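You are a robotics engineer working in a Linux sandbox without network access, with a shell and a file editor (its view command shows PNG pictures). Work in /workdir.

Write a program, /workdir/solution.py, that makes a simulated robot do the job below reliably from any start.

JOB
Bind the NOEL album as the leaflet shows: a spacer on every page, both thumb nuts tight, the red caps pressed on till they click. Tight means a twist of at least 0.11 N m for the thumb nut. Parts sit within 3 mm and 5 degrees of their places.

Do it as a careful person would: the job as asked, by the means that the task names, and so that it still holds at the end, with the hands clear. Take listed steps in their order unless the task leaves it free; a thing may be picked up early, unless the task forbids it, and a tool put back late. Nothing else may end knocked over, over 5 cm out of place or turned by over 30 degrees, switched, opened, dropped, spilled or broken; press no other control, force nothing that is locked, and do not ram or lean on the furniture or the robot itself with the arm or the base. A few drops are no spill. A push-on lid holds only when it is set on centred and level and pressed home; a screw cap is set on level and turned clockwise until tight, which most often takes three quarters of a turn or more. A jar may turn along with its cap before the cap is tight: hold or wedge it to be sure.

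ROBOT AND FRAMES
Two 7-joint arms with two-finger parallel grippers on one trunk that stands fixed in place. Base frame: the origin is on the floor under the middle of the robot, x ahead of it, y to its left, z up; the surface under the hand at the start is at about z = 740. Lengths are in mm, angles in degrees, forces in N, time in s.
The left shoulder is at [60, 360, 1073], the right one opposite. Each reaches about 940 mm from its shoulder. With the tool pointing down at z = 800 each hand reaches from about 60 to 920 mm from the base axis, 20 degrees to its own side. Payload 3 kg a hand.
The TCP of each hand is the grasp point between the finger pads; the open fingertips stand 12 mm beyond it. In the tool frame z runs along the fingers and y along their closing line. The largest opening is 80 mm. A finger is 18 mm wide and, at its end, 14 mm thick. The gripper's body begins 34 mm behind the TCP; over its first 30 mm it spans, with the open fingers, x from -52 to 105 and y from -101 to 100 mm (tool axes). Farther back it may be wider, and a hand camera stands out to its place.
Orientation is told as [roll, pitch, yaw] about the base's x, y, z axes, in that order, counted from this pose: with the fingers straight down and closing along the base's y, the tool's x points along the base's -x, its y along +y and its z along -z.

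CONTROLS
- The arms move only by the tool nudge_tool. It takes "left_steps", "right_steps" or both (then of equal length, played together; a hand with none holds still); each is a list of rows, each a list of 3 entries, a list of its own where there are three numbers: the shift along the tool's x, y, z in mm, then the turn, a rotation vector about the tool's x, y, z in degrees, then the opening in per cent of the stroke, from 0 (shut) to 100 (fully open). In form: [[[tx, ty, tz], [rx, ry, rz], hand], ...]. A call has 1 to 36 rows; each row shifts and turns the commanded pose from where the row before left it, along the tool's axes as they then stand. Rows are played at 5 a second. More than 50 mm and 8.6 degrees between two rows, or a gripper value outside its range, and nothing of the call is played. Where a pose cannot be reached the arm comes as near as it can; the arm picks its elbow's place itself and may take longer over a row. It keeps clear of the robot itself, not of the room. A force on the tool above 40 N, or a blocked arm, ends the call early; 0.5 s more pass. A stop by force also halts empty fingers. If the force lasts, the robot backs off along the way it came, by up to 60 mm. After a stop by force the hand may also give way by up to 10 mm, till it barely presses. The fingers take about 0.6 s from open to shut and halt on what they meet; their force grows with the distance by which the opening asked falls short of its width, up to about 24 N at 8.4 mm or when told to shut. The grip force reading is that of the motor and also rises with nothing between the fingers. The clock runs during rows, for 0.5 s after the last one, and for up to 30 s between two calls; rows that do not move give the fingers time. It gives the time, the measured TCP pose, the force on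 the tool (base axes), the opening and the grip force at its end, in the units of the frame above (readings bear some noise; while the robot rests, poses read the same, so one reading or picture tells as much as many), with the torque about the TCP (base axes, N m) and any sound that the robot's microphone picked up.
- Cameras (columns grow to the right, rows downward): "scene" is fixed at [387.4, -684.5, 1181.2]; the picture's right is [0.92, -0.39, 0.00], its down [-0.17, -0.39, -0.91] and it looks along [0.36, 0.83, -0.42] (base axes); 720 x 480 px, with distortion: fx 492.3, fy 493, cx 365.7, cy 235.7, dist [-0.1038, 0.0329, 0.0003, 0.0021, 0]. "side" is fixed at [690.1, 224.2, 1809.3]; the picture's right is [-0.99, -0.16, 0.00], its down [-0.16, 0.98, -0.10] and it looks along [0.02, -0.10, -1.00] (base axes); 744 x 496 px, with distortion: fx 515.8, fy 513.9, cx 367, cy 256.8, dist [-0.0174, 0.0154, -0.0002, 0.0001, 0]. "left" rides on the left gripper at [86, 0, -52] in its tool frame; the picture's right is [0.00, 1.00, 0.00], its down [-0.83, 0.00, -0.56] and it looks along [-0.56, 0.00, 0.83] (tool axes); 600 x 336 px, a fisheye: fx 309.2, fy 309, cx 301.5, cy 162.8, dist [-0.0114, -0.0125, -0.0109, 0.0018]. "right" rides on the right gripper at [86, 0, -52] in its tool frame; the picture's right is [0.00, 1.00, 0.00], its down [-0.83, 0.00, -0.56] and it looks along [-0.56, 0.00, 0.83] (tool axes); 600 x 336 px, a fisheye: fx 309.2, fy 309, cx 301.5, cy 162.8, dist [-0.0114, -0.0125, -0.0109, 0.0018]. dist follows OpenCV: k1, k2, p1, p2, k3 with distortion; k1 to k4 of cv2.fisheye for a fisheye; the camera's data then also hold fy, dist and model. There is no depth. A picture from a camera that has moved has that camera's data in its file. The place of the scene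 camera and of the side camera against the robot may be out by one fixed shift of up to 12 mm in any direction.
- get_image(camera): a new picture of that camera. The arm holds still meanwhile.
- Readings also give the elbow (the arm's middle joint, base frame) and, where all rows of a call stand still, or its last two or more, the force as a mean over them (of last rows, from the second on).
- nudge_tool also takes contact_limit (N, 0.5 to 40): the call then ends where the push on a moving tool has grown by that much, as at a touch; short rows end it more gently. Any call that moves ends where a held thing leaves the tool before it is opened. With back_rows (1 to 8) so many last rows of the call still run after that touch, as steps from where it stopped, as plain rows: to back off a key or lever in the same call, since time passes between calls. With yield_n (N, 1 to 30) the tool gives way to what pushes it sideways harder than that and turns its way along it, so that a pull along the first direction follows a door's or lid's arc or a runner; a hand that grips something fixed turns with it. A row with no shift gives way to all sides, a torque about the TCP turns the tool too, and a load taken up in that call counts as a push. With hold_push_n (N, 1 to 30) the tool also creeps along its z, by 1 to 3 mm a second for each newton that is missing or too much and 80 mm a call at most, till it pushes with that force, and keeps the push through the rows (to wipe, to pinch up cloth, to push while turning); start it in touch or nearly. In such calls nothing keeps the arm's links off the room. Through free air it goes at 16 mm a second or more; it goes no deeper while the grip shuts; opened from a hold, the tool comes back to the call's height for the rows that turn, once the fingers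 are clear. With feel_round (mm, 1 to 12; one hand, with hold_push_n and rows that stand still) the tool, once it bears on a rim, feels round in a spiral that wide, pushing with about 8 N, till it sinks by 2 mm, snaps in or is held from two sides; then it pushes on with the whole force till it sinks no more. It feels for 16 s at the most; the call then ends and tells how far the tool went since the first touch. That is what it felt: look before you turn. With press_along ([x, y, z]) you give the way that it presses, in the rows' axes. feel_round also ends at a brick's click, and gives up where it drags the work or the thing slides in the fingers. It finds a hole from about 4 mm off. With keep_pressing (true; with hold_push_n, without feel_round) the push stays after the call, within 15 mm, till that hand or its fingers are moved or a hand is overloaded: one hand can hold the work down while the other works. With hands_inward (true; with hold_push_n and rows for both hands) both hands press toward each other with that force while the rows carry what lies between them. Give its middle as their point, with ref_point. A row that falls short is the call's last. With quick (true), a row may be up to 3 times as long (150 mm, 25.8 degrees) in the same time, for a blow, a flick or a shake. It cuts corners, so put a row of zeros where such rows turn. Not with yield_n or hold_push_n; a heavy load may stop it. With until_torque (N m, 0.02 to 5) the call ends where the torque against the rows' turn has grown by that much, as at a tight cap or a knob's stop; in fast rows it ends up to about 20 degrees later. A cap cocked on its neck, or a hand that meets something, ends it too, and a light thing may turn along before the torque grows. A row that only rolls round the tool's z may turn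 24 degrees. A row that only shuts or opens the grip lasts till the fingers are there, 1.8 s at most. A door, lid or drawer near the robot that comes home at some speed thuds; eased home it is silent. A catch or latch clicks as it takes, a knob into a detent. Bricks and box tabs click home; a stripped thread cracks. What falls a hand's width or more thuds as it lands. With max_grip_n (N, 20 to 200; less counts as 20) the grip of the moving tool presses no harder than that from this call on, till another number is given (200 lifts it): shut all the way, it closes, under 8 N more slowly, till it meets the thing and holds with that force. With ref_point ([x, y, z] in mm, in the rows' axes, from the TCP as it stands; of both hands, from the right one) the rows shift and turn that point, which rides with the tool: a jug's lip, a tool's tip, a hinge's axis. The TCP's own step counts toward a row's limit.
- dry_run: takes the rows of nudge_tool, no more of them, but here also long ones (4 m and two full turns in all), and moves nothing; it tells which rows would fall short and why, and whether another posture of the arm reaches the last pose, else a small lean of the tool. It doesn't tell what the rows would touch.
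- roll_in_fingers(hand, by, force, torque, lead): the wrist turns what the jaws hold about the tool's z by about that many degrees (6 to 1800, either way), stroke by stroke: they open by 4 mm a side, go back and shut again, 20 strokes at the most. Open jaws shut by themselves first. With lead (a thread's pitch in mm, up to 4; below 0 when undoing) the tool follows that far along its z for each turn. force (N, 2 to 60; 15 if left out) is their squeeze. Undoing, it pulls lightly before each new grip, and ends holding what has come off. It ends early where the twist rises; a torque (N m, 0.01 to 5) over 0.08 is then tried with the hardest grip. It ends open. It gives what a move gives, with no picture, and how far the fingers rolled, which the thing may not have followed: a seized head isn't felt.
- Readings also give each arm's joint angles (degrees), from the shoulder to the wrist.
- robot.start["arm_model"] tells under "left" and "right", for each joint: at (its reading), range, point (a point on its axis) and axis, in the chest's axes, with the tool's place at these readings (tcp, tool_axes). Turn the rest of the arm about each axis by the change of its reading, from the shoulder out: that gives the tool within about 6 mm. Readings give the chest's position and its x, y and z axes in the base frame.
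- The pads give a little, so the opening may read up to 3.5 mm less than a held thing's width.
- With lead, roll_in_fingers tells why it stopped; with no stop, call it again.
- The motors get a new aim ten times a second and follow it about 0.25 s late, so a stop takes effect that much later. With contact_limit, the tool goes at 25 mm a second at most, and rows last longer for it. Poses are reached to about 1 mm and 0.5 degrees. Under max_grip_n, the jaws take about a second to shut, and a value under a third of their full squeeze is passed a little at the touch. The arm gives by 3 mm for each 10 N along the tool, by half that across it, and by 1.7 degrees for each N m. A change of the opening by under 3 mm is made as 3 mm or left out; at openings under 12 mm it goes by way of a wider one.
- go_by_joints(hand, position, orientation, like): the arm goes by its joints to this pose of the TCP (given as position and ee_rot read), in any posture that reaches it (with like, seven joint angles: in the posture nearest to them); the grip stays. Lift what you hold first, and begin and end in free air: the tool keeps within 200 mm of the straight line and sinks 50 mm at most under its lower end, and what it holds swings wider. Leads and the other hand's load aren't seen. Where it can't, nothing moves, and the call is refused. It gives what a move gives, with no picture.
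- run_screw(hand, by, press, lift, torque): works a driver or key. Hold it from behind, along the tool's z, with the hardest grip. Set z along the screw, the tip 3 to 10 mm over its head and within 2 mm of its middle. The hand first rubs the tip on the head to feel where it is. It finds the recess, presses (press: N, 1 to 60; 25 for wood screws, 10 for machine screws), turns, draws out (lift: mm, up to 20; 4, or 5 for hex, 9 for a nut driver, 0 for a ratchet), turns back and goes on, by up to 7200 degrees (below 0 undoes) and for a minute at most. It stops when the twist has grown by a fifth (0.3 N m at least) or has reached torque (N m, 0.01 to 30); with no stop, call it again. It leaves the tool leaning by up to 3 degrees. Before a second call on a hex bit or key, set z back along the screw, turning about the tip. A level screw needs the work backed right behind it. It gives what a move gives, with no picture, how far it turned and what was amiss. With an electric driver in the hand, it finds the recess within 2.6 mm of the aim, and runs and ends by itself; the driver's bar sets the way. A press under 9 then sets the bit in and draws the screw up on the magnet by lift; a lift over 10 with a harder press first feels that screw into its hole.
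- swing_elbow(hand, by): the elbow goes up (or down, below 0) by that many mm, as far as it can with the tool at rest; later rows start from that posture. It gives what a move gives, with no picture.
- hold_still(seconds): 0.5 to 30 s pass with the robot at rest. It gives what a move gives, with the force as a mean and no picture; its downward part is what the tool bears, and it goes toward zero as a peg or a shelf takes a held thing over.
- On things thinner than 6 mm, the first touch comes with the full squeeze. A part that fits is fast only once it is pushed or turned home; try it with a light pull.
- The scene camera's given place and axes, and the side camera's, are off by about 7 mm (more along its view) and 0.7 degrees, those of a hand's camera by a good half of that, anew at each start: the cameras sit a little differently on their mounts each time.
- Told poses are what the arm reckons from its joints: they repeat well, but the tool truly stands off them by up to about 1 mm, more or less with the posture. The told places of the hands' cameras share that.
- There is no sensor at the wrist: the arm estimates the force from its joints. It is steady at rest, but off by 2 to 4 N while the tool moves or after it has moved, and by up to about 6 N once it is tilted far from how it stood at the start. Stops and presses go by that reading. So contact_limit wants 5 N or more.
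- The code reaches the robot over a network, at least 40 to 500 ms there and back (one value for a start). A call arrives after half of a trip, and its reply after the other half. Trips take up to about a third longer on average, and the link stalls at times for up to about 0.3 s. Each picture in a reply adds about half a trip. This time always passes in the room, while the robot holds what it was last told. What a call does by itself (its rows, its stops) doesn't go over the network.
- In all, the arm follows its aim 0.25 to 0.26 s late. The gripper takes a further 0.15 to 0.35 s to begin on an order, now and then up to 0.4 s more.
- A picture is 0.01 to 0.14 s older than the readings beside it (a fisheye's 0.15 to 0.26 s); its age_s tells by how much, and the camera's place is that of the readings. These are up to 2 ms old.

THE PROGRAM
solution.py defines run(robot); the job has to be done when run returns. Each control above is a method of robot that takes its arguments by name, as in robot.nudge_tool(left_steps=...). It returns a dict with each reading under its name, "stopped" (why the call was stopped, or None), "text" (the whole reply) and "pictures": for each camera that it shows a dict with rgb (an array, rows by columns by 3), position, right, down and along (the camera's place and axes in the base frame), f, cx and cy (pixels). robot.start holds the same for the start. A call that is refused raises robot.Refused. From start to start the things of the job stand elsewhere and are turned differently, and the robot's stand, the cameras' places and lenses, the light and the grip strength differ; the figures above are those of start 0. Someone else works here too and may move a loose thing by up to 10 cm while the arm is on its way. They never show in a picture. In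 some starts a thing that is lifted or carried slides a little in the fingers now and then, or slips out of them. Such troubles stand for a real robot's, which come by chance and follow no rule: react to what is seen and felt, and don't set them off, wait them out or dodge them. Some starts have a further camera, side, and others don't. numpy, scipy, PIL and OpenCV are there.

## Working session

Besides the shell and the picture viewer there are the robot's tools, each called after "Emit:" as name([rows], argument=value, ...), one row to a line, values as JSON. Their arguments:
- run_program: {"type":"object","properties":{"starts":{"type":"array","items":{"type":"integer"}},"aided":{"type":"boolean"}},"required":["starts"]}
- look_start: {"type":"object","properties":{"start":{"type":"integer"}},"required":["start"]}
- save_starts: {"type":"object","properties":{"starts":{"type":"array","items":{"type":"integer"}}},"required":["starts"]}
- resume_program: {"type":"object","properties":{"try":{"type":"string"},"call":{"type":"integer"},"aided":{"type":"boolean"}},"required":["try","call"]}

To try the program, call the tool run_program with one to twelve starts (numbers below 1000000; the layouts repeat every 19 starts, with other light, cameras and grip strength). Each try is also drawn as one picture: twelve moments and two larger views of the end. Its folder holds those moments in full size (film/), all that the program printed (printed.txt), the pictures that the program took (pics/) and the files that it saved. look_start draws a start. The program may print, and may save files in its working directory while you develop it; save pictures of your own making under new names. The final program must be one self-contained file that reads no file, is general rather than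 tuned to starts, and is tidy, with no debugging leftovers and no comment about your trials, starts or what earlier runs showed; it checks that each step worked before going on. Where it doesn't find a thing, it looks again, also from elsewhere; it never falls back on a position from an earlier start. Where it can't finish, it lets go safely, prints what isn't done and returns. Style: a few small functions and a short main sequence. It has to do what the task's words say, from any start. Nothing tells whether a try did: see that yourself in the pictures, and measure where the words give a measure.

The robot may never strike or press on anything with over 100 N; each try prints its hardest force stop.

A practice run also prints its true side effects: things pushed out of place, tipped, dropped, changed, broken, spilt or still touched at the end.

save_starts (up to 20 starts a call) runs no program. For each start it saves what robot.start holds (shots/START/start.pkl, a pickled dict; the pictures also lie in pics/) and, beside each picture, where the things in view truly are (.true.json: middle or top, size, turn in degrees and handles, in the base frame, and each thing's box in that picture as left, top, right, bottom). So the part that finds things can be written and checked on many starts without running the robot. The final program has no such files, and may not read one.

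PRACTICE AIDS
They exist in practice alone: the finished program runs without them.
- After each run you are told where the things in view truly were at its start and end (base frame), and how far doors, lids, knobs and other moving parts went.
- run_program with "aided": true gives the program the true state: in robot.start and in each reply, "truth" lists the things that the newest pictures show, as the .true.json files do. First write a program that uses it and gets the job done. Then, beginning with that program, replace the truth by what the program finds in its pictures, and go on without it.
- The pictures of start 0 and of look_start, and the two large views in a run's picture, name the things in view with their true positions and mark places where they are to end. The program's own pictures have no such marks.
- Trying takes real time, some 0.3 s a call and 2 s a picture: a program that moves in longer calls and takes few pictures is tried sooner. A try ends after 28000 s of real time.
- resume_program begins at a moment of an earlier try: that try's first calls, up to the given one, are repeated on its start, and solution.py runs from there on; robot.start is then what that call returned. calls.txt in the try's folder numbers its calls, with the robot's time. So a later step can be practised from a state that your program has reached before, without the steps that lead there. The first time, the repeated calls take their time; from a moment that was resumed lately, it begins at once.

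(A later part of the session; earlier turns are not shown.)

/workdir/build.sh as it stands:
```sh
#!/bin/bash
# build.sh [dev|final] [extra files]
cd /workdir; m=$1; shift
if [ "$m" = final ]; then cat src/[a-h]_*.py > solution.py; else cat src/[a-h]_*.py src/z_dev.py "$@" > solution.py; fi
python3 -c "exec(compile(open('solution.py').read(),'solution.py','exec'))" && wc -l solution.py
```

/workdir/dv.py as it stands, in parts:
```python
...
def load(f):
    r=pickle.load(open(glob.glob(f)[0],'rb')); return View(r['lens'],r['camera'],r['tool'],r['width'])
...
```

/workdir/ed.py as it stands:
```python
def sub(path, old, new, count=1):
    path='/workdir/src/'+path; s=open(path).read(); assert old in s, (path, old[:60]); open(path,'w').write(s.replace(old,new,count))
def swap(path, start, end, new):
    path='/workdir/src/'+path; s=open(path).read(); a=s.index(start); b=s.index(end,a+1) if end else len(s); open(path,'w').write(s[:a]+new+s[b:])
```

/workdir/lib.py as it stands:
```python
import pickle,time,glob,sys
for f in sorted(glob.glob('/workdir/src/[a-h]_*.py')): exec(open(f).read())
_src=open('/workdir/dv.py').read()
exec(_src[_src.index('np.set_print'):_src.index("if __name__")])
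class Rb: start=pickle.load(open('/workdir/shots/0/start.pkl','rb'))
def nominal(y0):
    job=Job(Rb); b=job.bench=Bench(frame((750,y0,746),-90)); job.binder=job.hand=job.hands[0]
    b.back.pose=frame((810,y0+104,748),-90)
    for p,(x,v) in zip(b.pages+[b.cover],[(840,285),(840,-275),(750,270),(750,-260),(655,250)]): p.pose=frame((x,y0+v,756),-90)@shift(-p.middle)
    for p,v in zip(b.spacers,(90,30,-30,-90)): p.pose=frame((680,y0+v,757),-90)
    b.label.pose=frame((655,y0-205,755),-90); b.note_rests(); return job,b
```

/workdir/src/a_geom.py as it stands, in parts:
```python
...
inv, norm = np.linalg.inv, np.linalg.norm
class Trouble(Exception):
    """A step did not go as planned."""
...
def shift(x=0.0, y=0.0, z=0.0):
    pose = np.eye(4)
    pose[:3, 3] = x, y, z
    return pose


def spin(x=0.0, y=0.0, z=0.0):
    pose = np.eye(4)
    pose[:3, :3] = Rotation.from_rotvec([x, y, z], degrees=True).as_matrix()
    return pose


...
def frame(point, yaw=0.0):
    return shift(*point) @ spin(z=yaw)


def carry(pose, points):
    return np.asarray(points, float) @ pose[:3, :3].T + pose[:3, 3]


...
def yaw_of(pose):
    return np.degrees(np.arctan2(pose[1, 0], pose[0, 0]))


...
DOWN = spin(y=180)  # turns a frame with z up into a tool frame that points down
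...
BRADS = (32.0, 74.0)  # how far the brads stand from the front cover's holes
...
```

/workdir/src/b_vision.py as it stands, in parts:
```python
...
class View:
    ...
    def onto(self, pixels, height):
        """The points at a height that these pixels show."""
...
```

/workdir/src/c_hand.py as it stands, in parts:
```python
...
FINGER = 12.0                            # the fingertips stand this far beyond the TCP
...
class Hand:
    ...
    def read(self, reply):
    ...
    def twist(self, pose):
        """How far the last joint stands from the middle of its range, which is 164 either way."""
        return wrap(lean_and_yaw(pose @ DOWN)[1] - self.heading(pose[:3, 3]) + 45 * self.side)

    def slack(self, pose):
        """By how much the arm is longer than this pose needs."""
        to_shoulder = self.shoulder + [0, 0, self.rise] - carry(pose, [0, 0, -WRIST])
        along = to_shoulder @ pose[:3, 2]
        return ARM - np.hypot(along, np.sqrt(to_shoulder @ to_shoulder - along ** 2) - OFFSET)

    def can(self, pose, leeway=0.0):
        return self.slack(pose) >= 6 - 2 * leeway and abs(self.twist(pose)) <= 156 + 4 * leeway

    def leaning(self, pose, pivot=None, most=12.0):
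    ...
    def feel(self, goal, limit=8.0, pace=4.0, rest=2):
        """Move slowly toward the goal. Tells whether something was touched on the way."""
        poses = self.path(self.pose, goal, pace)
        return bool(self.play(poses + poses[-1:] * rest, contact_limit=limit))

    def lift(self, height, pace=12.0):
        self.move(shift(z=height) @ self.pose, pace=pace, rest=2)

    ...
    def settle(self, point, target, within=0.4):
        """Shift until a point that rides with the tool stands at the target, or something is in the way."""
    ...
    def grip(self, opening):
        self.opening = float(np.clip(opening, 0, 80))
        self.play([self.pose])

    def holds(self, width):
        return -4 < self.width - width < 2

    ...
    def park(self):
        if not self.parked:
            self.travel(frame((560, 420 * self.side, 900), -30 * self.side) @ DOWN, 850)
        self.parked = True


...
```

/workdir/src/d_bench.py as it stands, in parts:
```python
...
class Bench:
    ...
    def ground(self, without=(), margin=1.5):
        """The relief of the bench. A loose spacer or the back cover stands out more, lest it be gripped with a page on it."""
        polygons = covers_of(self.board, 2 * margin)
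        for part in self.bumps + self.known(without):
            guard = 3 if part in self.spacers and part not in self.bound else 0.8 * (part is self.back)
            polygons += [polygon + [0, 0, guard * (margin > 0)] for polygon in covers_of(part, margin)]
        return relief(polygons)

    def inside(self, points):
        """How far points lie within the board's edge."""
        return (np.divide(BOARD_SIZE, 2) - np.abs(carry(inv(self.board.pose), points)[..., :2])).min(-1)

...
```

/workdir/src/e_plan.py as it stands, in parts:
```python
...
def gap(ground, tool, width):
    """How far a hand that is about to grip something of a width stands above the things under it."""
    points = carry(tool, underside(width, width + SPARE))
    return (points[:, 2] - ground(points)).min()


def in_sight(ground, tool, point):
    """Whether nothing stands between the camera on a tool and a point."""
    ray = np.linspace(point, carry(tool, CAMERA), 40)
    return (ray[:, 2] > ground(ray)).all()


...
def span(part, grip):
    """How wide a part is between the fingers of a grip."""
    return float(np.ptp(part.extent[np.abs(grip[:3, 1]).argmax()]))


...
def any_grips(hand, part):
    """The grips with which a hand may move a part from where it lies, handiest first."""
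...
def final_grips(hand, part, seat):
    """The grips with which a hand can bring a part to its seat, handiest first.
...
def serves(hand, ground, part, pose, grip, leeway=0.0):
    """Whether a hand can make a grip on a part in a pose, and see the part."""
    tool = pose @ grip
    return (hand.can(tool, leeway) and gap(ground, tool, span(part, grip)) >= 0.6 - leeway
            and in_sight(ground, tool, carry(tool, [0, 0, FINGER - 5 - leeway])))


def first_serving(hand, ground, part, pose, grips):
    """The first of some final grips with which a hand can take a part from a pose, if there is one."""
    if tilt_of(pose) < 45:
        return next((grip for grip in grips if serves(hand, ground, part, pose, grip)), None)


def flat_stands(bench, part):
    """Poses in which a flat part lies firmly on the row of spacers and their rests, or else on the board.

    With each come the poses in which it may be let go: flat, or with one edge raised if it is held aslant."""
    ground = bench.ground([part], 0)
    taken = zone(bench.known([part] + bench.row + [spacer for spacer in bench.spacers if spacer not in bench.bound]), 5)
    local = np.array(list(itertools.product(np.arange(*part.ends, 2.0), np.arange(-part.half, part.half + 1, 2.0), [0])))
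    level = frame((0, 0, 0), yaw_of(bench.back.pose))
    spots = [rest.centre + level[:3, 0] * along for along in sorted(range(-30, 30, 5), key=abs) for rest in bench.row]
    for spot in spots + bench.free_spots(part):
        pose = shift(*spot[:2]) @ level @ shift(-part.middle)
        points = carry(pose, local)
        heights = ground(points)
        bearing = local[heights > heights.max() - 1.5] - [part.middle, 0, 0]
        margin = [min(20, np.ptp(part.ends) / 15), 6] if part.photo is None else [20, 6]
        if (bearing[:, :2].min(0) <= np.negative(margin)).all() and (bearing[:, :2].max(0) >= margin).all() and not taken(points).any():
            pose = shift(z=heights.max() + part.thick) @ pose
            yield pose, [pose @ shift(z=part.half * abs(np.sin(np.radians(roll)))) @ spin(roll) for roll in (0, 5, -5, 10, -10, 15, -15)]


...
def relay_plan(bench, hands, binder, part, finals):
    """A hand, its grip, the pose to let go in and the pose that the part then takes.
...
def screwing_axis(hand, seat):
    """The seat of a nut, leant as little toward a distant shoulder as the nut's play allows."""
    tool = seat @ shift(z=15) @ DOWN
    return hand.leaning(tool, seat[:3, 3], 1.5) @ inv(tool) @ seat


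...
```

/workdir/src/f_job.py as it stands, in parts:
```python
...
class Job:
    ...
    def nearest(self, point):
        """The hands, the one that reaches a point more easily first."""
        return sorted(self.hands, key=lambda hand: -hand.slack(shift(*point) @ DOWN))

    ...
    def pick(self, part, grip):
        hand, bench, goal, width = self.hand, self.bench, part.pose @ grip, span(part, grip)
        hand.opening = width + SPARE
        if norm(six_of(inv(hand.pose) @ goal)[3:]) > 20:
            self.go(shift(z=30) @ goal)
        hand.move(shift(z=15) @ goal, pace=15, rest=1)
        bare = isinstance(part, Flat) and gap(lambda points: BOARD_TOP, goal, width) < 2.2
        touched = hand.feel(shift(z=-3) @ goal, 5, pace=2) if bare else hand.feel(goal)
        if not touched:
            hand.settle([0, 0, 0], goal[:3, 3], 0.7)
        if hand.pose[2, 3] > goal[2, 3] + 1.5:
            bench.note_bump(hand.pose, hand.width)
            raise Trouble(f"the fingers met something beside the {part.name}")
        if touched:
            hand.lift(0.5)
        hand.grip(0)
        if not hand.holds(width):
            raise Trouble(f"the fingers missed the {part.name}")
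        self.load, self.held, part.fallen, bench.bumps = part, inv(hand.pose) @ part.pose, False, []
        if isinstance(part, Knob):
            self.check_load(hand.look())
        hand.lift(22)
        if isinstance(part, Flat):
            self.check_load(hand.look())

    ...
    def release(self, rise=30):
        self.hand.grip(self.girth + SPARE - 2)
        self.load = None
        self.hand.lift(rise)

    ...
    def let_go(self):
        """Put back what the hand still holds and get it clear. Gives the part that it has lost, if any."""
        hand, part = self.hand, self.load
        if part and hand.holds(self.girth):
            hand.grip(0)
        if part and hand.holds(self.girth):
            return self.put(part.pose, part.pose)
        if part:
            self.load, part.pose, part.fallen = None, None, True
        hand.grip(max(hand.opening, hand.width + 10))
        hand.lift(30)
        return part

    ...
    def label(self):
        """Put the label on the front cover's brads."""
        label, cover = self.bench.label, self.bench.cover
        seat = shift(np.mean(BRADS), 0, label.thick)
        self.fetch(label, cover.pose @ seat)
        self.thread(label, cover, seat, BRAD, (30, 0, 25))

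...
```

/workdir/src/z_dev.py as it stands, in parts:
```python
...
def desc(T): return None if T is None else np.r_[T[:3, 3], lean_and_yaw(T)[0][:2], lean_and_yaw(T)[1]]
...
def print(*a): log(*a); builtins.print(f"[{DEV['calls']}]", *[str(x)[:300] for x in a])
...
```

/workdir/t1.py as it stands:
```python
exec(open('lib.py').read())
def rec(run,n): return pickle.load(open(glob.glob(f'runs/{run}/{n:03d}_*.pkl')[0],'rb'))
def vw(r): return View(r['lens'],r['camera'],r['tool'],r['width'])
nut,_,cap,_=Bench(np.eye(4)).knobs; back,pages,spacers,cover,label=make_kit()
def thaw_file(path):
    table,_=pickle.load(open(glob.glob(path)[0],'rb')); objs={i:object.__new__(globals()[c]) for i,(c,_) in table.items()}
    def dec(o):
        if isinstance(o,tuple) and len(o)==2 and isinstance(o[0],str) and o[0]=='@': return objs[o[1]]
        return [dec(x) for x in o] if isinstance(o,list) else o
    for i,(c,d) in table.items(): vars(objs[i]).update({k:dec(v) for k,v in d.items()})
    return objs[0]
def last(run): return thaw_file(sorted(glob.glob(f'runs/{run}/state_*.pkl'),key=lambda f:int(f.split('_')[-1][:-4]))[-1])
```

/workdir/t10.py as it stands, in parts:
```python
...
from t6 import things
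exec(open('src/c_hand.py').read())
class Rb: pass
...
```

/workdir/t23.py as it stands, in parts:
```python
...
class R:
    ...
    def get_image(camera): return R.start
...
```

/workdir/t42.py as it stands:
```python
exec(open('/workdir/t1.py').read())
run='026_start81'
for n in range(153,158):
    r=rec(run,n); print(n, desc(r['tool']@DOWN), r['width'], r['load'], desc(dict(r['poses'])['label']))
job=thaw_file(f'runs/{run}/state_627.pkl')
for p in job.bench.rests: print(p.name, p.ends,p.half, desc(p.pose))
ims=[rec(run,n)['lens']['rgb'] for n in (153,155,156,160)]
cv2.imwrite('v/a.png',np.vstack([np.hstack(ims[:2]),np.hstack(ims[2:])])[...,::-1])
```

View /workdir/v/a.png

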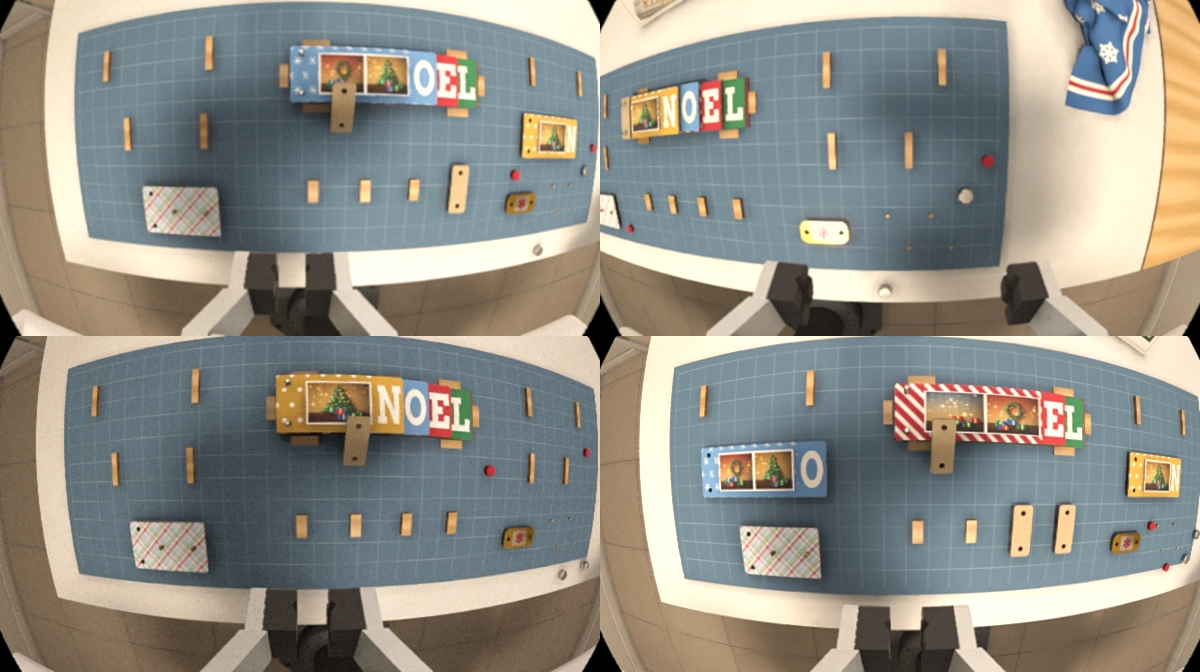

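```bash
cd /workdir; sed -i 's/range(153,158)/range(153,157)/' t42.py; python3 t42.py
```

```text
153 [ 645.35 -214.83  792.22    0.47  -15.09    1.03] 70.0 None [ 651.46 -215.26  755.34    0.      0.    -88.88]
154 [ 645.89 -215.51  784.27    0.27  -15.6     1.  ] 57.0 label [ 650.82 -215.33  755.21    0.01   -0.17  -89.33]
155 [ 669.91 -100.1   776.39    0.28  -15.2    -0.06] 57.0 label [ 650.82 -215.33  755.21    0.01   -0.17  -89.33]
156 [675.36 -99.22 796.08   0.2    0.1  -90.1 ] 40.0 None [ 674.93 -100.31  755.      0.      0.    -90.02]
peg (-2, 2) 2 [ 631.49 -365.86  750.      0.      0.    -89.35]
peg (-2, 2) 2 [ 630.92 -315.86  750.      0.      0.    -89.35]
peg (-2, 2) 2 [ 674.2  -340.37  750.      0.      0.    -89.35]
peg (-2, 2) 2 [ 673.63 -290.37  750.      0.      0.    -89.35]
rest (-4, 4) 20 [830.95 345.17 753.     0.     0.   -89.28]
rest (-4, 4) 20 [832.76 201.08 753.     0.     0.   -89.28]
rest (-4, 4) 20 [ 835.76 -223.84  753.      0.      0.    -89.34]
rest (-4, 4) 20 [ 837.19 -347.71  753.      0.      0.    -89.34]
rest (-4, 4) 20 [742.06 308.81 753.     0.     0.   -89.25]
rest (-4, 4) 20 [743.41 205.17 753.     0.     0.   -89.25]
rest (-4, 4) 20 [ 747.07 -230.31  753.      0.      0.    -89.25]
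rest (-4, 4) 20 [ 748.16 -313.73  753.      0.      0.    -89.25]
rest (-4, 4) 20 [647.36 267.01 753.     0.     0.   -89.31]
rest (-4, 4) 20 [648.12 203.82 753.     0.     0.   -89.31]
rest (-6, 6) 13 [ 674.93 -100.31  753.      0.      0.     90.79]
rest (-6, 6) 13 [674.39  78.97 753.     0.     0.    90.85]
rest (-6, 6) 13 [673.61 -39.75 753.     0.     0.    90.66]
rest (-6, 6) 13 [675.22  18.95 753.     0.     0.    90.84]
rest (-20, 20) 6 [ 651.46 -215.26  753.      0.      0.     91.12]
```

View /workdir/v/a.png

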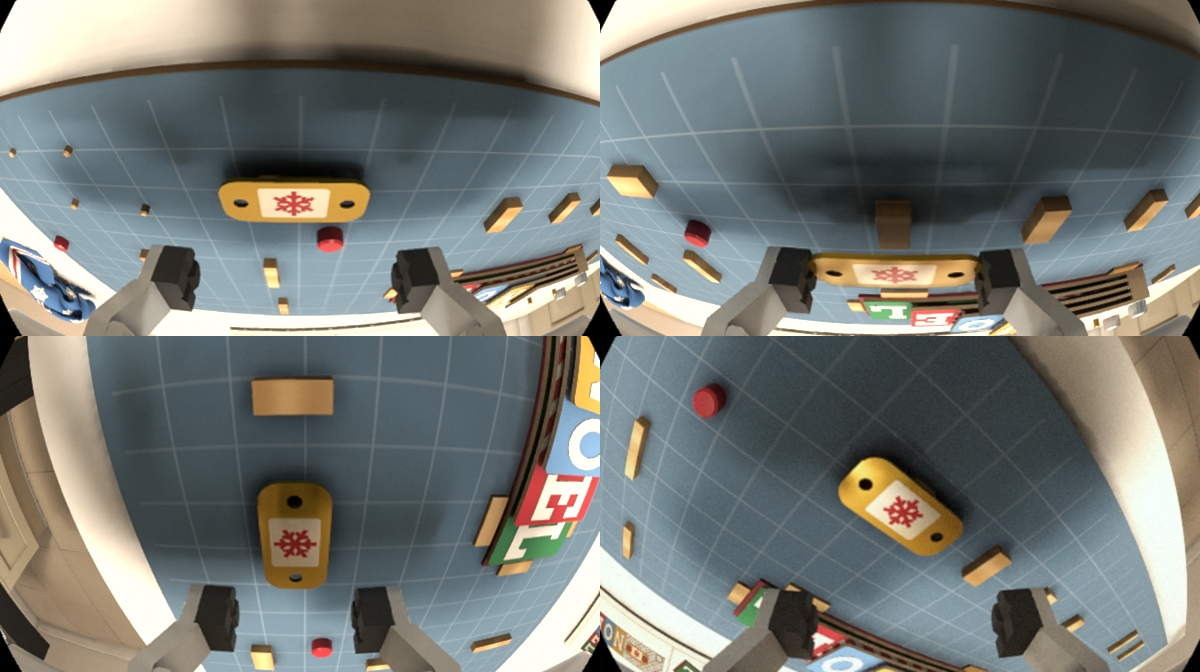

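```bash
cd /workdir; cat > src/x8.py <<'E'
def experiment(robot):
    s = robot.start
    builtins.print({k: s[k] for k in s if k.startswith('left') and 'joint' not in k}, s.get('text', '')[-300:])
    for i in range(6):
        r = robot.nudge_tool(left_steps=[[[0, 0, -2], [0, 0, 0], 0]] * 2 + [[[0, 0, 0], [0, 0, 0], 0]], contact_limit=12)
        builtins.print(r['left_position'], r['left_force'], r['left_width'], r['left_grasp_force'], r['stopped'])
        if r['stopped']: break
    robot.get_image(camera='left')
E
./build.sh dev src/x8.py
```

```text
1929 solution.py
```

Emit:
resume_program(try="026_start81", call=644)

```text
start 81: the program ran to its end; ended at 1242 s after 2 calls; force stops 0; side effects: none; picture: runs/027_start81/film.png
truly, at the start (base frame, mm): album page middle [840.0, 270.0, 756.0], turned -90.0 degrees; spacer strip middle [680.0, 75.0, 755.0], turned -90.0 degrees; album page middle [840.0, -290.0, 756.0], turned -90.0 degrees; spacer strip middle [680.0, 15.0, 755.0], turned -90.0 degrees; album page middle [750.0, 255.0, 756.0], turned -90.0 degrees; spacer strip middle [680.0, -45.0, 755.0], turned -90.0 degrees; album page middle [750.0, -275.0, 756.0], turned -90.0 degrees; spacer strip middle [680.0, -105.0, 755.0], turned -90.0 degrees; plaid front cover middle [655.0, 235.0, 758.0], turned -90.0 degrees; label plate middle [655.0, -220.0, 754.0], turned -90.0 degrees; thumb nut middle [575.0, -321.0, 746.0], turned -147.0 degrees; brad cap middle [737.0, -408.0, 750.0], turned 127.0 degrees; thumb nut middle [698.0, -383.0, 752.0], turned 36.0 degrees; brad cap middle [695.0, -202.0, 750.0], turned 145.0 degrees; project board middle [750.0, -15.0, 746.0], turned -90.0 degrees; album back cover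 middle [810.0, -15.0, 765.0], turned -90.0 degrees
truly, at the end (base frame, mm): album page middle [804.0, -8.0, 752.0], turned -89.0 degrees; spacer strip middle [801.0, 94.0, 753.0], turned -89.0 degrees; album page middle [803.0, 8.0, 759.0], turned -89.0 degrees; spacer strip middle [801.0, 94.0, 760.0], turned -89.0 degrees; album page middle [803.0, 24.0, 765.0], turned -89.0 degrees; spacer strip middle [801.0, 94.0, 766.0], turned -89.0 degrees; album page middle [802.0, 40.0, 771.0], turned -89.0 degrees; spacer strip middle [801.0, 94.0, 773.0], turned -89.0 degrees; plaid front cover middle [802.0, 56.0, 780.0], turned -89.0 degrees; label plate middle [683.0, -101.0, 754.0], turned -90.0 degrees; thumb nut middle [822.0, 95.0, 784.0], turned -102.0 degrees; brad cap middle [734.0, -403.0, 750.0], turned 128.0 degrees; thumb nut middle [780.0, 94.0, 784.0], turned 138.0 degrees; brad cap middle [690.0, -197.0, 750.0], turned 145.0 degrees; project board middle [743.0, -10.0, 746.0], turned -89.0 degrees; album back cover middle [803.0, -10.0, 765.0], turned -89.0 degrees
{'left_position': [674.3, -100.7, 765.9], 'left_ee_rot': [0.1, -0.3, -89.9], 'left_force': [-0.6, -0.5, 2.0], 'left_mean force': [-0.71, -0.41, 1.95], 'left_moment': [-0.01, -0.15, 0.1], 'left_width': 26.8, 'left_grasp_force': 33.7, 'left_elbow': [368.0, 252.0, 1073.0]} _width: 26.8
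right_grasp_force: 0.1
right_joint angles: [-1.2, 8.8, -5.7, 136.4, 1.7, 34.8, -38.2]
right_elbow: [189.1, -371.0, 1373.1]
left joints allow a turn about the tool's z of: [170.0, -150.0]
chest position: [-0.0, -0.2, 1072.9]
chest axes: [[1.0, 0.0, 0.0], [0.0, 1.0, 0.0], [0.0, 0.0, 1.0]]
[674.6, -100.8, 770.1] [-0.7, -0.4, 0.7] 0.0 26.1 stopped in row 3 (left hand): the held thing left the tool; the commanded pose is now the measured one
```

```bash
cd /workdir; cat > t43.py <<'E'
exec(open('/workdir/t1.py').read())
run='026_start81'
r=rec(run,156); v=vw(r)
for px in ((252,379-336),(333,379-336),(252,415-336),(333,415-336)): print('rest',v.onto(np.array(px,float),753))
for px in ((258,540-336),(331,540-336)): print('label',v.onto(np.array(px,float),755))
print(label.ends,label.half,label.thick,spacers[0].ends,spacers[0].half,spacers[0].thick)
job=thaw_file(f'runs/{run}/state_627.pkl'); print([ (h.rise,h.bias) for h in job.hands])
E
python3 t43.py; cat > src/x8.py <<'E'
def experiment(robot):
    r = robot.nudge_tool(left_steps=[[[0, 0, -11], [0, 0, 0], 0]] * 2 + [[[0, 0, 0], [0, 0, 0], 0]] * 2)
    builtins.print(r['left_position'], r['left_force'], r['left_width'], r['left_grasp_force'], r['stopped'], r['text'][:300])
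    robot.get_image(camera='left')
E
./build.sh dev src/x8.py
```

```text
rest [661.94 -34.08 753.  ]
rest [687.26 -34.15 753.  ]
rest [661.3  -46.28 753.  ]
rest [687.75 -46.27 753.  ]
label [659.91 -98.4  755.  ]
label [689.78 -98.07 755.  ]
(-29, 29) 14 2 (-12, 12) 30 3.5
[(np.float64(0.384789900430178), array([ 0.94, -0.1 , -0.1 ])), (np.float64(0.16896743248332768), array([-1.12,  0.41,  0.6 ]))]
1925 solution.py
```

Emit:
resume_program(try="026_start81", call=644)

```text
start 81: the program ran to its end; ended at 1242 s after 2 calls; force stops 1, the hardest at 112 N; side effects: alb plate is still touched; picture: runs/028_start81/film.png
truly, at the start (base frame, mm): album page middle [840.0, 270.0, 756.0], turned -90.0 degrees; spacer strip middle [680.0, 75.0, 755.0], turned -90.0 degrees; album page middle [840.0, -290.0, 756.0], turned -90.0 degrees; spacer strip middle [680.0, 15.0, 755.0], turned -90.0 degrees; album page middle [750.0, 255.0, 756.0], turned -90.0 degrees; spacer strip middle [680.0, -45.0, 755.0], turned -90.0 degrees; album page middle [750.0, -275.0, 756.0], turned -90.0 degrees; spacer strip middle [680.0, -105.0, 755.0], turned -90.0 degrees; plaid front cover middle [655.0, 235.0, 758.0], turned -90.0 degrees; label plate middle [655.0, -220.0, 754.0], turned -90.0 degrees; thumb nut middle [575.0, -321.0, 746.0], turned -147.0 degrees; brad cap middle [737.0, -408.0, 750.0], turned 127.0 degrees; thumb nut middle [698.0, -383.0, 752.0], turned 36.0 degrees; brad cap middle [695.0, -202.0, 750.0], turned 145.0 degrees; project board middle [750.0, -15.0, 746.0], turned -90.0 degrees; album back cover middle [810.0, -15.0, 765.0], turned -90.0 degrees
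truly, at the end (base frame, mm): album page middle [804.0, -8.0, 752.0], turned -89.0 degrees; album page middle [803.0, 8.0, 759.0], turned -89.0 degrees; album page middle [803.0, 24.0, 765.0], turned -89.0 degrees; album page middle [802.0, 40.0, 771.0], turned -89.0 degrees; plaid front cover middle [802.0, 56.0, 780.0], turned -89.0 degrees; label plate middle [676.0, -101.0, 754.0], turned -90.0 degrees; thumb nut middle [822.0, 95.0, 784.0], turned -102.0 degrees; brad cap middle [734.0, -403.0, 750.0], turned 128.0 degrees; thumb nut middle [780.0, 94.0, 784.0], turned 138.0 degrees; brad cap middle [690.0, -197.0, 750.0], turned 145.0 degrees; project board middle [743.0, -10.0, 746.0], turned -89.0 degrees; album back cover middle [803.0, -10.0, 765.0], turned -89.0 degrees; leaflet middle [1082.0, -91.0, 873.0], turned -80.0 degrees; tea towel middle [922.0, -595.0, 761.0], its own corners [[1002.0, -704.0, 748.0], [925.0, -681.0, 748.0], [803.0, -514.0, 741.0], [987.0, -628.0, 773.0]], 20% lying open
[673.8, -101.4, 767.3] [0.3, -0.6, 0.5] 0.0 26.1 stopped in row 2 (left hand): the force on the tool passed its limit at 112 N (the readings are from after the stop); the commanded pose is now the measured one time: 1241.3
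left_position: [673.8, -101.4, 767.3]
left_ee_rot: [0.0, -0.3, -89.9]
left_force: [0.3, -0.6, 0.5]
left_moment: [-0.06, 0.03, 0.13]
left_width: 0.0
left_grasp_force: 26.1
left_joint angles: [6.6, 82.6, 61.0, 57.9, -67.1, 69.9, -31.5]
left_elbow: [367.9, 251.9, 1074.1]
right_position: [5
```

```bash
cd /workdir; cat > t44.py <<'E'
exec(open('/workdir/t1.py').read())
import collections
T={p.name:p.thick for p in [*pages,*spacers,cover,label]}; print(T)
H=collections.defaultdict(list)
for d in sorted(glob.glob('runs/02[0126]_start*')):
    for f in sorted(glob.glob(d+'/[0-9]*_pick.pkl')):
        r=pickle.load(open(f,'rb'))
        if r['load'] in T:
            depth=-carry(inv(r['held']),[0,0,12])[2]
            H[r['load']].append(depth)
            if depth<T[r['load']]+0.2: print(d[5:],f.split('/')[-1][:3],r['load'],round(depth,1),r['tool'][:3,3].round(0))
for k,v in H.items(): print(k,len(v),np.percentile(v,[0,10,50,90,100]))
E
python3 t44.py
```

```text
{'page L': 3, 'page E': 3, 'page O': 3, 'page N': 3, 'spacer': 3.5, 'front cover': 3, 'label': 2}
020_start27 087 spacer 2.8 [679. -69. 785.]
022_start38 029 page L 2.4 [807. 167. 784.]
022_start39 030 page L 2.0 [811. 103. 784.]
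022_start39 037 page L 1.5 [809.  84. 785.]
022_start43 086 spacer 2.7 [714.  46. 781.]
022_start49 036 page L 1.8 [809. -73. 783.]
022_start49 046 page L 2.6 [809.  88. 784.]
022_start49 051 page L 1.7 [808.  77. 784.]
022_start49 058 page L 2.1 [809.  81. 784.]
022_start49 063 page L 2.4 [809.  81. 784.]
022_start49 068 page L 1.8 [809.  90. 783.]
022_start51 065 spacer 2.2 [711.  38. 782.]
022_start51 071 spacer 3.6 [719.  43. 781.]
022_start52 048 page E 2.5 [718.  34. 789.]
022_start52 082 spacer 2.7 [720. 134. 784.]
026_start81 163 label 0.8 [ 675. -101.  788.]
page L 52 [1.52 2.16 5.36 5.95 6.55]
spacer 158 [2.21 5.37 5.9  6.39 6.87]
page E 80 [2.47 4.95 5.53 6.61 9.36]
page O 36 [4.67 5.16 5.56 6.08 8.22]
page N 72 [4.23 4.82 5.4  6.08 9.91]
front cover 32 [4.54 4.84 5.33 5.93 7.2 ]
label 28 [0.79 3.81 4.33 4.86 5.08]
```

```bash
cd /workdir; cp -r src src_bak_026; cat > e30.py <<'E'
from ed import *
sub('src/c_hand.py','''        return self.slack(pose) >= 6 - 2 * leeway and abs(self.twist(pose)) <= 156 + 4 * leeway
''','''        """Whether the arm's length, its wrist and the other, parked hand allow a pose."""
        return self.slack(pose) >= 6 - 2 * leeway and abs(self.twist(pose)) <= 156 + 4 * leeway and -self.side * pose[1, 3] < 205 + 5 * leeway
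''')
sub('src/c_hand.py','frame((560, 420 * self.side, 900), -30 * self.side)','frame((560, 460 * self.side, 930), -30 * self.side)')
sub('src/e_plan.py','''    level = frame((0, 0, 0), yaw_of(bench.back.pose))
''','''    level = frame((0, 0, 0), yaw_of(bench.back.pose) + 90 * (part is bench.label))
''')
sub('src/e_plan.py','''        margin = [min(20, np.ptp(part.ends) / 15), 6] if part.photo is None else [20, 6]
''','''        margin = [np.ptp(part.ends) / 15, 4] if part.photo is None else [20, 6]
''')
sub('src/f_job.py','''            hand.settle([0, 0, 0], goal[:3, 3], 0.7)
''','''            hand.settle([0, 0, 0], goal[:3, 3], 0.25 if isinstance(part, Flat) and carry(grip, [0, 0, FINGER])[2] > -3 else 0.7)
''')
sub('src/f_job.py','''        hand.lift(22)
        if isinstance(part, Flat):
''','''        if hand.feel(shift(z=22) @ hand.pose, 15, pace=5):
            if hand.holds(width):
                self.release()
            raise Trouble(f"the {part.name} did not come up with the fingers")
        if isinstance(part, Flat):
''')
sub('src/f_job.py','''        hand.grip(max(hand.opening, hand.width + 10))
        hand.lift(30)
''','''        hand.grip(max(hand.opening, hand.width + 10))
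        hand.feel(shift(z=30) @ hand.pose, 15, pace=5)
''')
E
python3 e30.py; cat lib.py | head -20; cat > t45.py <<'E'
exec(open('/workdir/t1.py').read())
job=thaw_file('runs/026_start81/state_627.pkl'); b=job.bench; part=b.label
seat=b.cover.pose@shift(np.mean(BRADS),0,2); finals=final_grips(job.binder,part,seat)
print(first_serving(job.binder,b.ground([part]),part,part.pose,finals))
t=time.time(); hand,grip,rel,stand=relay_plan(b,job.nearest(part.centre),job.binder,part,finals); print(time.time()-t)
print(hand.name,desc(grip@DOWN),carry(grip,[0,0,12]),desc(rel),desc(stand))
for s in (stand,stand@spin(z=180)):
    g=first_serving(job.binder,b.ground([part]),part,s,finals); print(g is not None and (desc(g@DOWN),carry(g,[0,0,12]),job.binder.twist(s@g)))
for run,c in (('026_start76',256),('026_start78',247)):
    job=thaw_file(f'runs/{run}/state_{c}.pkl'); b=job.bench
    for k in b.knobs:
        finals=final_grips(job.binder,k,screwing_axis(job.binder,b.cover.pose@frame((-1,-21,0))))
        g=first_serving(job.binder,b.ground([k]),k,k.pose,finals)
        p=None if g is not None else relay_plan(b,job.nearest(k.centre),job.binder,k,finals)
        print(run,k.name,k.centre,g is not None,p and (p[0].name,desc(p[3])))
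E
python3 t45.py
```

```text
import pickle,time,glob,sys
for f in sorted(glob.glob('/workdir/src/[a-h]_*.py')): exec(open(f).read())
_src=open('/workdir/dv.py').read()
exec(_src[_src.index('np.set_print'):_src.index("if __name__")])
class Rb: start=pickle.load(open('/workdir/shots/0/start.pkl','rb'))
def nominal(y0):
    job=Job(Rb); b=job.bench=Bench(frame((750,y0,746),-90)); job.binder=job.hand=job.hands[0]
    b.back.pose=frame((810,y0+104,748),-90)
    for p,(x,v) in zip(b.pages+[b.cover],[(840,285),(840,-275),(750,270),(750,-260),(655,250)]): p.pose=frame((x,y0+v,756),-90)@shift(-p.middle)
    for p,v in zip(b.spacers,(90,30,-30,-90)): p.pose=frame((680,y0+v,757),-90)
    b.label.pose=frame((655,y0-205,755),-90); b.note_rests(); return job,b
None
0.07406949996948242
right [-17.    0.    7.5   0.    0.  180. ] [-17.    0.   -4.5] [ 674.93 -100.31  755.      0.      0.    -90.02] [ 674.93 -100.31  755.      0.      0.    -90.02]
(array([ 0. ,  0. , 10.7,  0. , -0. ,  0. ]), array([ 0. ,  0. , -1.3]), np.float64(-8.212056003968314))
False
026_start76 thumb nut [ 577.6  -289.08  746.08] True None
026_start76 thumb nut [ 690.35 -296.55  748.56] False None
026_start76 cap [ 575.   -186.73  744.17] True None
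026_start76 cap [723.61  -4.14 750.22] True None
026_start78 thumb nut [ 588.16 -263.91  746.17] True None
026_start78 thumb nut [ 594.81 -308.87  746.07] False ('right', array([630.8 ,  -0.24, 746.  ,   0.  ,   0.  ,  -0.  ]))
026_start78 cap [ 712.66 -251.29  750.36] False ('right', array([630.8 ,  -0.24, 746.  ,   0.  ,   0.  ,   0.  ]))
026_start78 cap [ 654.69 -177.93  750.22] True NoneTraceback (most recent call last):
  File "/workdir/e30.py", line 2, in <module>
    sub('src/c_hand.py','''        return self.slack(pose) >= 6 - 2 * leeway and abs(self.twist(pose)) <= 156 + 4 * leeway
    ~~~^^^^^^^^^^^^^^^^^^^^^^^^^^^^^^^^^^^^^^^^^^^^^^^^^^^^^^^^^^^^^^^^^^^^^^^^^^^^^^^^^^^^^^^^^^^^^^^^^^^^^^^^^^^^^^^^^^^
    ''','''        """Whether the arm's length, its wrist and the other, parked hand allow a pose."""
    ^^^^^^^^^^^^^^^^^^^^^^^^^^^^^^^^^^^^^^^^^^^^^^^^^^^^^^^^^^^^^^^^^^^^^^^^^^^^^^^^^^^^^^^^^^^^^^^^^
            return self.slack(pose) >= 6 - 2 * leeway and abs(self.twist(pose)) <= 156 + 4 * leeway and -self.side * pose[1, 3] < 205 + 5 * leeway
            ^^^^^^^^^^^^^^^^^^^^^^^^^^^^^^^^^^^^^^^^^^^^^^^^^^^^^^^^^^^^^^^^^^^^^^^^^^^^^^^^^^^^^^^^^^^^^^^^^^^^^^^^^^^^^^^^^^^^^^^^^^^^^^^^^^^^^^
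    ''')
    ^^^^
  File "/workdir/ed.py", line 2, in sub
    path='/workdir/src/'+path; s=open(path).read(); assert old in s, (path, old[:60]); open(path,'w').write(s.replace(old,new,count))
                                 ~~~~^^^^^^
FileNotFoundError: [Errno 2] No such file or directory: '/workdir/src/src/c_hand.py'
```

```bash
cd /workdir; sed -i "s#'src/#'#" e30.py; python3 e30.py; python3 t45.py; cat > t46.py <<'E'
exec(open('/workdir/t1.py').read())
job=thaw_file('runs/026_start76/state_256.pkl'); b=job.bench; k=b.knobs[1]; h=job.hands[1]; g=b.ground([k])
print(desc(k.pose),k.tilt,k.centre,b.inside(k.centre), desc(b.board.pose))
gs=any_grips(h,k); print(len(gs))
for x in gs[:18]:
    t=k.pose@x; print(h.can(t), round(gap(g,t,span(k,x)),1), in_sight(g,t,carry(t,[0,0,7])), desc(t@DOWN))
print(sum(serves(h,g,k,k.pose,x) for x in gs))
E
python3 t46.py
```

```text
None
0.06681346893310547
right [ 1.   0.   7.5  0.  -0.   0. ] [ 1.   0.  -4.5] [ 674.93 -100.31  755.      0.      0.     -0.02] [ 674.93 -100.31  755.      0.      0.     -0.02]
(array([-1.05, -0.31,  7.08,  1.5 , -5.  , -0.  ]), array([ 0.  ,  0.  , -4.87]), np.float64(81.85346360143171))
(array([-1.05, -0.31,  7.08,  1.5 , -5.  , -0.  ]), array([ 0.  ,  0.  , -4.87]), np.float64(-98.27746486364009))
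026_start76 thumb nut [ 577.6  -289.08  746.08] False ('right', array([629.13,   0.4 , 746.  ,   0.  ,   0.  ,  -0.  ]))
026_start76 thumb nut [ 690.35 -296.55  748.56] False None
026_start76 cap [ 575.   -186.73  744.17] True None
026_start76 cap [723.61  -4.14 750.22] True None
026_start78 thumb nut [ 588.16 -263.91  746.17] False ('right', array([630.8 ,  -0.24, 746.  ,   0.  ,   0.  ,  -0.  ]))
026_start78 thumb nut [ 594.81 -308.87  746.07] False ('right', array([630.8 ,  -0.24, 746.  ,   0.  ,   0.  ,  -0.  ]))
026_start78 cap [ 712.66 -251.29  750.36] False ('right', array([630.8 ,  -0.24, 746.  ,   0.  ,   0.  ,   0.  ]))
026_start78 cap [ 654.69 -177.93  750.22] True None
[ 693.11 -301.88  748.56  -79.94  -41.35  117.35] 90 [ 690.35 -296.55  748.56] -11.789385358140862 [749.49 135.09 746.     0.     0.   -90.15]
2118
True -4.9 True [ 687.66 -291.35  756.05  -33.75  -17.46  117.35]
True -11.7 False [ 687.66 -291.35  756.05  -33.75  -17.46  -62.65]
True -3.8 True [ 687.24 -290.53  757.23  -33.75  -17.46  117.35]
True -10.6 False [ 687.24 -290.53  757.23  -33.75  -17.46  -62.65]
True -3.0 True [ 686.96 -289.99  758.02  -33.75  -17.46  117.35]
True -9.8 False [ 686.96 -289.99  758.02  -33.75  -17.46  -62.65]
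True -4.3 True [ 688.04 -292.08  756.62  -28.42  -14.7   117.35]
True -4.3 True [ 688.04 -292.08  756.62  -28.42  -14.7   -62.65]
True -3.1 True [ 687.67 -291.37  757.89  -28.42  -14.7   117.35]
True -3.1 True [ 687.67 -291.37  757.89  -28.42  -14.7   -62.65]
True -2.2 True [ 687.43 -290.9   758.74  -28.42  -14.7   117.35]
True -2.2 True [ 687.43 -290.9   758.74  -28.42  -14.7   -62.65]
True -3.5 True [ 688.51 -292.98  757.17  -22.21  -11.49  117.35]
True -3.5 True [ 688.51 -292.98  757.17  -22.21  -11.49  -62.65]
True -2.1 True [ 688.21 -292.42  758.53  -22.21  -11.49  117.35]
True -2.1 True [ 688.21 -292.42  758.53  -22.21  -11.49  -62.65]
True -1.2 True [ 688.02 -292.05  759.44  -22.21  -11.49  117.35]
True -1.2 True [ 688.02 -292.05  759.44  -22.21  -11.49  -62.65]
142
```

```bash
cd /workdir; cat src/a_geom.py
```

```text
"""Bind the NOEL album. Lengths are in mm, angles in degrees, poses are 4x4 matrices."""
import contextlib
import copy
import functools
import itertools
from dataclasses import dataclass, replace

import cv2
import numpy as np
from scipy import ndimage, optimize
from scipy.spatial.transform import Rotation

inv, norm = np.linalg.inv, np.linalg.norm


class Trouble(Exception):
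    """A step did not go as planned."""


# ------------------------------------------------------------------ poses

def shift(x=0.0, y=0.0, z=0.0):
    pose = np.eye(4)
    pose[:3, 3] = x, y, z
    return pose


def spin(x=0.0, y=0.0, z=0.0):
    pose = np.eye(4)
    pose[:3, :3] = Rotation.from_rotvec([x, y, z], degrees=True).as_matrix()
    return pose


def step(six):
    return shift(*six[:3]) @ spin(*six[3:])


def six_of(pose):
    return np.r_[pose[:3, 3], Rotation.from_matrix(pose[:3, :3]).as_rotvec(degrees=True)]


def frame(point, yaw=0.0):
    return shift(*point) @ spin(z=yaw)


def carry(pose, points):
    return np.asarray(points, float) @ pose[:3, :3].T + pose[:3, 3]


def about(point, turn):
    """The motion that applies a turn about a fixed point."""
    return shift(*point) @ turn @ shift(*-np.asarray(point))


def lean_and_yaw(pose):
    """Split an orientation into spin(*lean) @ spin(z=yaw), with a level lean vector."""
    axis = np.cross([0, 0, 1], pose[:3, 2])
    lean = axis / (norm(axis) + 1e-12) * tilt_of(pose)
    level = spin(*-lean) @ pose
    return lean, np.degrees(np.arctan2(level[1, 0], level[0, 0]))


def tilt_of(pose):
    return np.degrees(np.arccos(np.clip(pose[2, 2], -1, 1)))


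def yaw_of(pose):
    return np.degrees(np.arctan2(pose[1, 0], pose[0, 0]))


def levelled(pose):
    return frame(pose[:3, 3], yaw_of(pose))


def wrap(angle):
    return (angle + 180) % 360 - 180


DOWN = spin(y=180)  # turns a frame with z up into a tool frame that points down


# ------------------------------------------------------------------ the kit

BOARD_TOP, TABLE_TOP = 746.0, 740.0  # each hand shifts its heights so that these hold
BOARD_SIZE, GRID = (840, 300), 25.4
REST = 7.0            # height of the rests on which the flat parts are laid out
PITCH = 21.0          # half the distance between two holes, posts or brads
POST, BRAD = 35.5, 7.0  # their heights
STUD, LEAD = 6.0, 0.8   # how far the posts stand out of the front cover; the lead of their thread
PLAY = 1.0            # how far a hole can lie off its post
BRADS = (32.0, 74.0)  # how far the brads stand from the front cover's holes
PEGS = ((355, -117), (305, -117), (330, -74), (280, -74))  # on the board, from its middle
BLUE, WHITE, DARK = (81, 94, 101), (240, 238, 228), (25, 28, 30)


@dataclass(eq=False)
class Flat:
    """A flat part. Its origin is on its top face between the holes; x runs to the free end."""
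    name: str
    ends: tuple
    half: float
    thick: float
    colour: tuple
    corner: float = 4.0
    holes: tuple = ((0, -PITCH), (0, PITCH))
    photo: tuple = None
    raised: tuple = ()
    pattern: np.ndarray = None
    pose: np.ndarray = None
    fallen: bool = False

    @property
    def middle(self):
        return sum(self.ends) / 2

    @property
    def centre(self):
        return carry(self.pose, [self.middle, 0, 0])

    @property
    def extent(self):
        return self.ends, (-self.half, self.half), (-self.thick, 0)

    def boxes(self):
        """Boxes that cover the part, each as x from, x to, y from, y to and top."""
        return [(*self.ends, -self.half, self.half, 0), *self.raised]


@dataclass(eq=False)
class Knob:
    """A nut or a cap. Its origin is at its mouth; z runs to the closed end."""
    name: str
    radius: float
    height: float
    hues: tuple  # from and to of log(red / green), and of log(red / blue)
    pose: np.ndarray = None
    fallen: bool = False
    fast: bool = False  # it has caught its thread or clicked

    @property
    def centre(self):
        return carry(self.pose, [0, 0, self.height / 2])

    @property
    def width(self):
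        return 2 * self.radius

    @property
    def extent(self):
        return (-self.radius, self.radius), (-self.radius, self.radius), (0, self.height)

    @property
    def tilt(self):
        """0 if it stands upright, 90 if it lies, 180 if it stands on its head."""
        return 90 * round(tilt_of(self.pose) / 90)

    def discord(self, colours):
        """How far the colours of some pixels are from its own."""
        logs = np.log(colours + 10)
        hues = np.percentile(logs[:, :1] - logs[:, 1:], 65, axis=0)
        return norm(hues - np.clip(hues, *np.transpose(self.hues)))

    def posed(self, point, yaw, tilt, clear=0.0):
        """Its pose over a point of the floor, with the closed end tilted toward yaw."""
        rise = self.height / 2 * abs(np.cos(np.radians(tilt))) + self.radius * np.sin(np.radians(tilt))
        return frame(point, yaw) @ shift(z=rise + clear) @ spin(y=tilt) @ shift(z=-self.height / 2)


def page(letter, length, colour):
    photo = (18, length - 46)
    return Flat(f"page {letter}", (-12, length - 12), 30, 3, colour, photo=photo, raised=[(*photo, -22, 22, 3)])


def make_kit():
    jig = [(4, 34, -41, 41, 1), (174, 204, -41, 41, 1), (-23, 231, -13, 13, 1)]
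    posts = [(-3, 3, y - 3, y + 3, POST) for y in (-PITCH, PITCH)]
    back = Flat("back cover", (-12, 220), 30, 2.5, (175, 70, 75), corner=0.1, holes=(), raised=jig + posts)
    pages = [page("L", 228, (65, 135, 80)), page("E", 196, (215, 135, 135)),
             page("O", 164, (115, 165, 210)), page("N", 132, (215, 175, 80))]
    spacers = [Flat("spacer", (-12, 12), 30, 3.5, (220, 190, 140)) for _ in pages]
    cover = Flat("front cover", (-12, 88), 30, 3, (220, 212, 208), raised=[(x - 3, x + 3, -3, 3, BRAD) for x in BRADS])
    label = Flat("label", (-29, 29), 14, 2, (215, 185, 100), corner=9,
                 holes=((-PITCH, 0), (PITCH, 0)))
    return back, pages, spacers, cover, label


def ring(centre, radius, z, count):
    """Points and tangents of a level circle."""
    a = (np.arange(count) + 0.5) * 2 * np.pi / count
    return np.c_[centre[0] + radius * np.cos(a), centre[1] + radius * np.sin(a), np.full(count, z),
                 -np.sin(a), np.cos(a), np.zeros(count)]


def line(a, b, spacing=2.0):
    a, b = np.array(a, float), np.array(b, float)
    count = max(1, int(norm(b - a) / spacing))
    points = a + np.outer((np.arange(count) + 0.5) / count, b - a)
    return np.c_[points, np.tile((b - a) / norm(b - a), (count, 1))]


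def outline(ends, half, corner, z):
    """Points and tangents of a rounded rectangle, anticlockwise."""
    (x0, x1), y, r = ends, half, corner
    pieces = [line((x0 + r, -y, z), (x1 - r, -y, z)), line((x1, r - y, z), (x1, y - r, z)),
              line((x1 - r, y, z), (x0 + r, y, z)), line((x0, y - r, z), (x0, r - y, z))]
    count = int(r * 0.8)
    if count:
        for k, centre in enumerate([(x1 - r, y - r), (x0 + r, y - r), (x0 + r, r - y), (x1 - r, r - y)]):
            pieces.append(ring(centre, r, z, 4 * count)[k * count:(k + 1) * count])
    return np.vstack(pieces)


def facing(edges, eye):
    """Those edge points of an anticlockwise outline whose wall the eye sees."""
    outward = np.c_[edges[:, 4], -edges[:, 3]]
    return edges[(outward * (eye[:2] - edges[:, :2])).sum(1) > 0]


def flanks(centre, radius, z0, z1, eye, spacing=1.0):
    """The two lines along which an upright cylinder stands out against its background."""
    to_eye = eye[:2] - centre
    a = np.arctan2(to_eye[1], to_eye[0])
    b = np.arccos(min(1.0, radius / norm(to_eye)))
    feet = [centre + radius * np.array([np.cos(c), np.sin(c)]) for c in (a - b, a + b)]
    return np.vstack([line((*foot, z0), (*foot, z1), spacing) for foot in feet])


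def flat_edges(part, eye):
    """The edges of a flat part as seen from eye (in its frame), as rows of point and tangent."""
    pieces = [outline(part.ends, part.half, part.corner, 0),
              facing(outline(part.ends, part.half, part.corner, -part.thick), eye)]
    pieces += [ring(hole, 2.9, 0, 24) for hole in part.holes]
    if part.photo:
        pieces += [outline(part.photo, 22, 0.1, 3), facing(outline(part.photo, 22, 0.1, 0), eye)]
    if part.name == "label":
        pieces += [outline((-13.5, 13.5), 10.5, 1.5, 0)]
    if part.name == "back cover":
        pieces += [post_edges(eye, 2)]
    if part.name == "front cover":
        pieces += [piece for x in BRADS for piece in (flanks(np.array([x, 0]), 2.2, 0.5, BRAD - 1, eye), ring((x, 0), 1.6, BRAD, 12))]
    return np.vstack(pieces)


def post_edges(eye, bottom):
    pieces = []
    for post in np.array([[0, -PITCH], [0, PITCH]]):
        tip = ring(post, 1.6, POST, 12)
        pieces += [flanks(post, 2.5, bottom, POST - 1.5, eye), facing(tip, 2 * np.r_[post, 0] - eye)]
    return np.vstack(pieces)


def knob_edges(knob, eye):
    r, h, axis, bevel = knob.radius, knob.height, np.zeros(2), 0.14 * knob.radius
    pieces = [flanks(axis, r, 1, h - bevel, eye), facing(ring(axis, r, h - bevel, 40), eye)]
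    if eye[2] > h:
        pieces += [ring(axis, r - bevel, h, 48)]
    if eye[2] < 0:
        pieces += [ring(axis, r - 0.3, 0, 48), ring(axis, 2.7, 0, 16)]
    else:
        pieces += [facing(ring(axis, r, 0.3, 24), eye)]
    return np.vstack(pieces)


def edges_of(part):
    return lambda eye: (knob_edges if isinstance(part, Knob) else flat_edges)(part, eye)


def sketch(part, res, rim):
    """A rough picture of a flat part on the board, from above; rows run along its x."""
    fine = 4
    size = np.ceil(np.array([part.ends[1] - part.ends[0] + 2 * rim, 2 * (part.half + rim)]) / res).astype(int)
    x, y = [(np.arange(n * fine) - (n * fine - 1) / 2) * res / fine for n in size]
    x, y = np.meshgrid(x + part.middle, y, indexing="ij")

    def box(x0, x1, y0, y1):
        return (x > x0) & (x < x1) & (y > y0) & (y < y1)

    picture = np.full(x.shape + (3,), BLUE, np.float32)
    picture[box(*part.ends, -part.half, part.half)] = part.colour
    if part.photo:
        x0, x1 = part.photo
        picture[box(x0, x1, -22, 22)] = WHITE
        picture[box(x0 + 1.5, x1 - 1.5, -20.5, 20.5)] = 150, 120, 70
        picture[box(x0 + 1.5, x1 - 1.5, -20.5, -9)] = 85, 70, 60
        picture[box(x1 + 5, x1 + 30, -20, 20)] = (np.array(part.colour) + WHITE) / 2
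    if part.name == "label":
        picture[box(-13.5, 13.5, -10.5, 10.5)] = WHITE
        picture[np.hypot(x, y) < 7.5] = 220, 150, 150
    if part.name == "back cover":
        x, y = np.abs(x - part.middle), np.abs(y)
        picture[box(71, 101, 30.5, 40.5) | box(116.5, 126.5, -1, 13.5)] = 225, 180, 115
    for hole in part.holes:
        picture[np.hypot(x - hole[0], y - hole[1]) < 3] = DARK
    return cv2.resize(picture, tuple(size[::-1]), interpolation=cv2.INTER_AREA)
```

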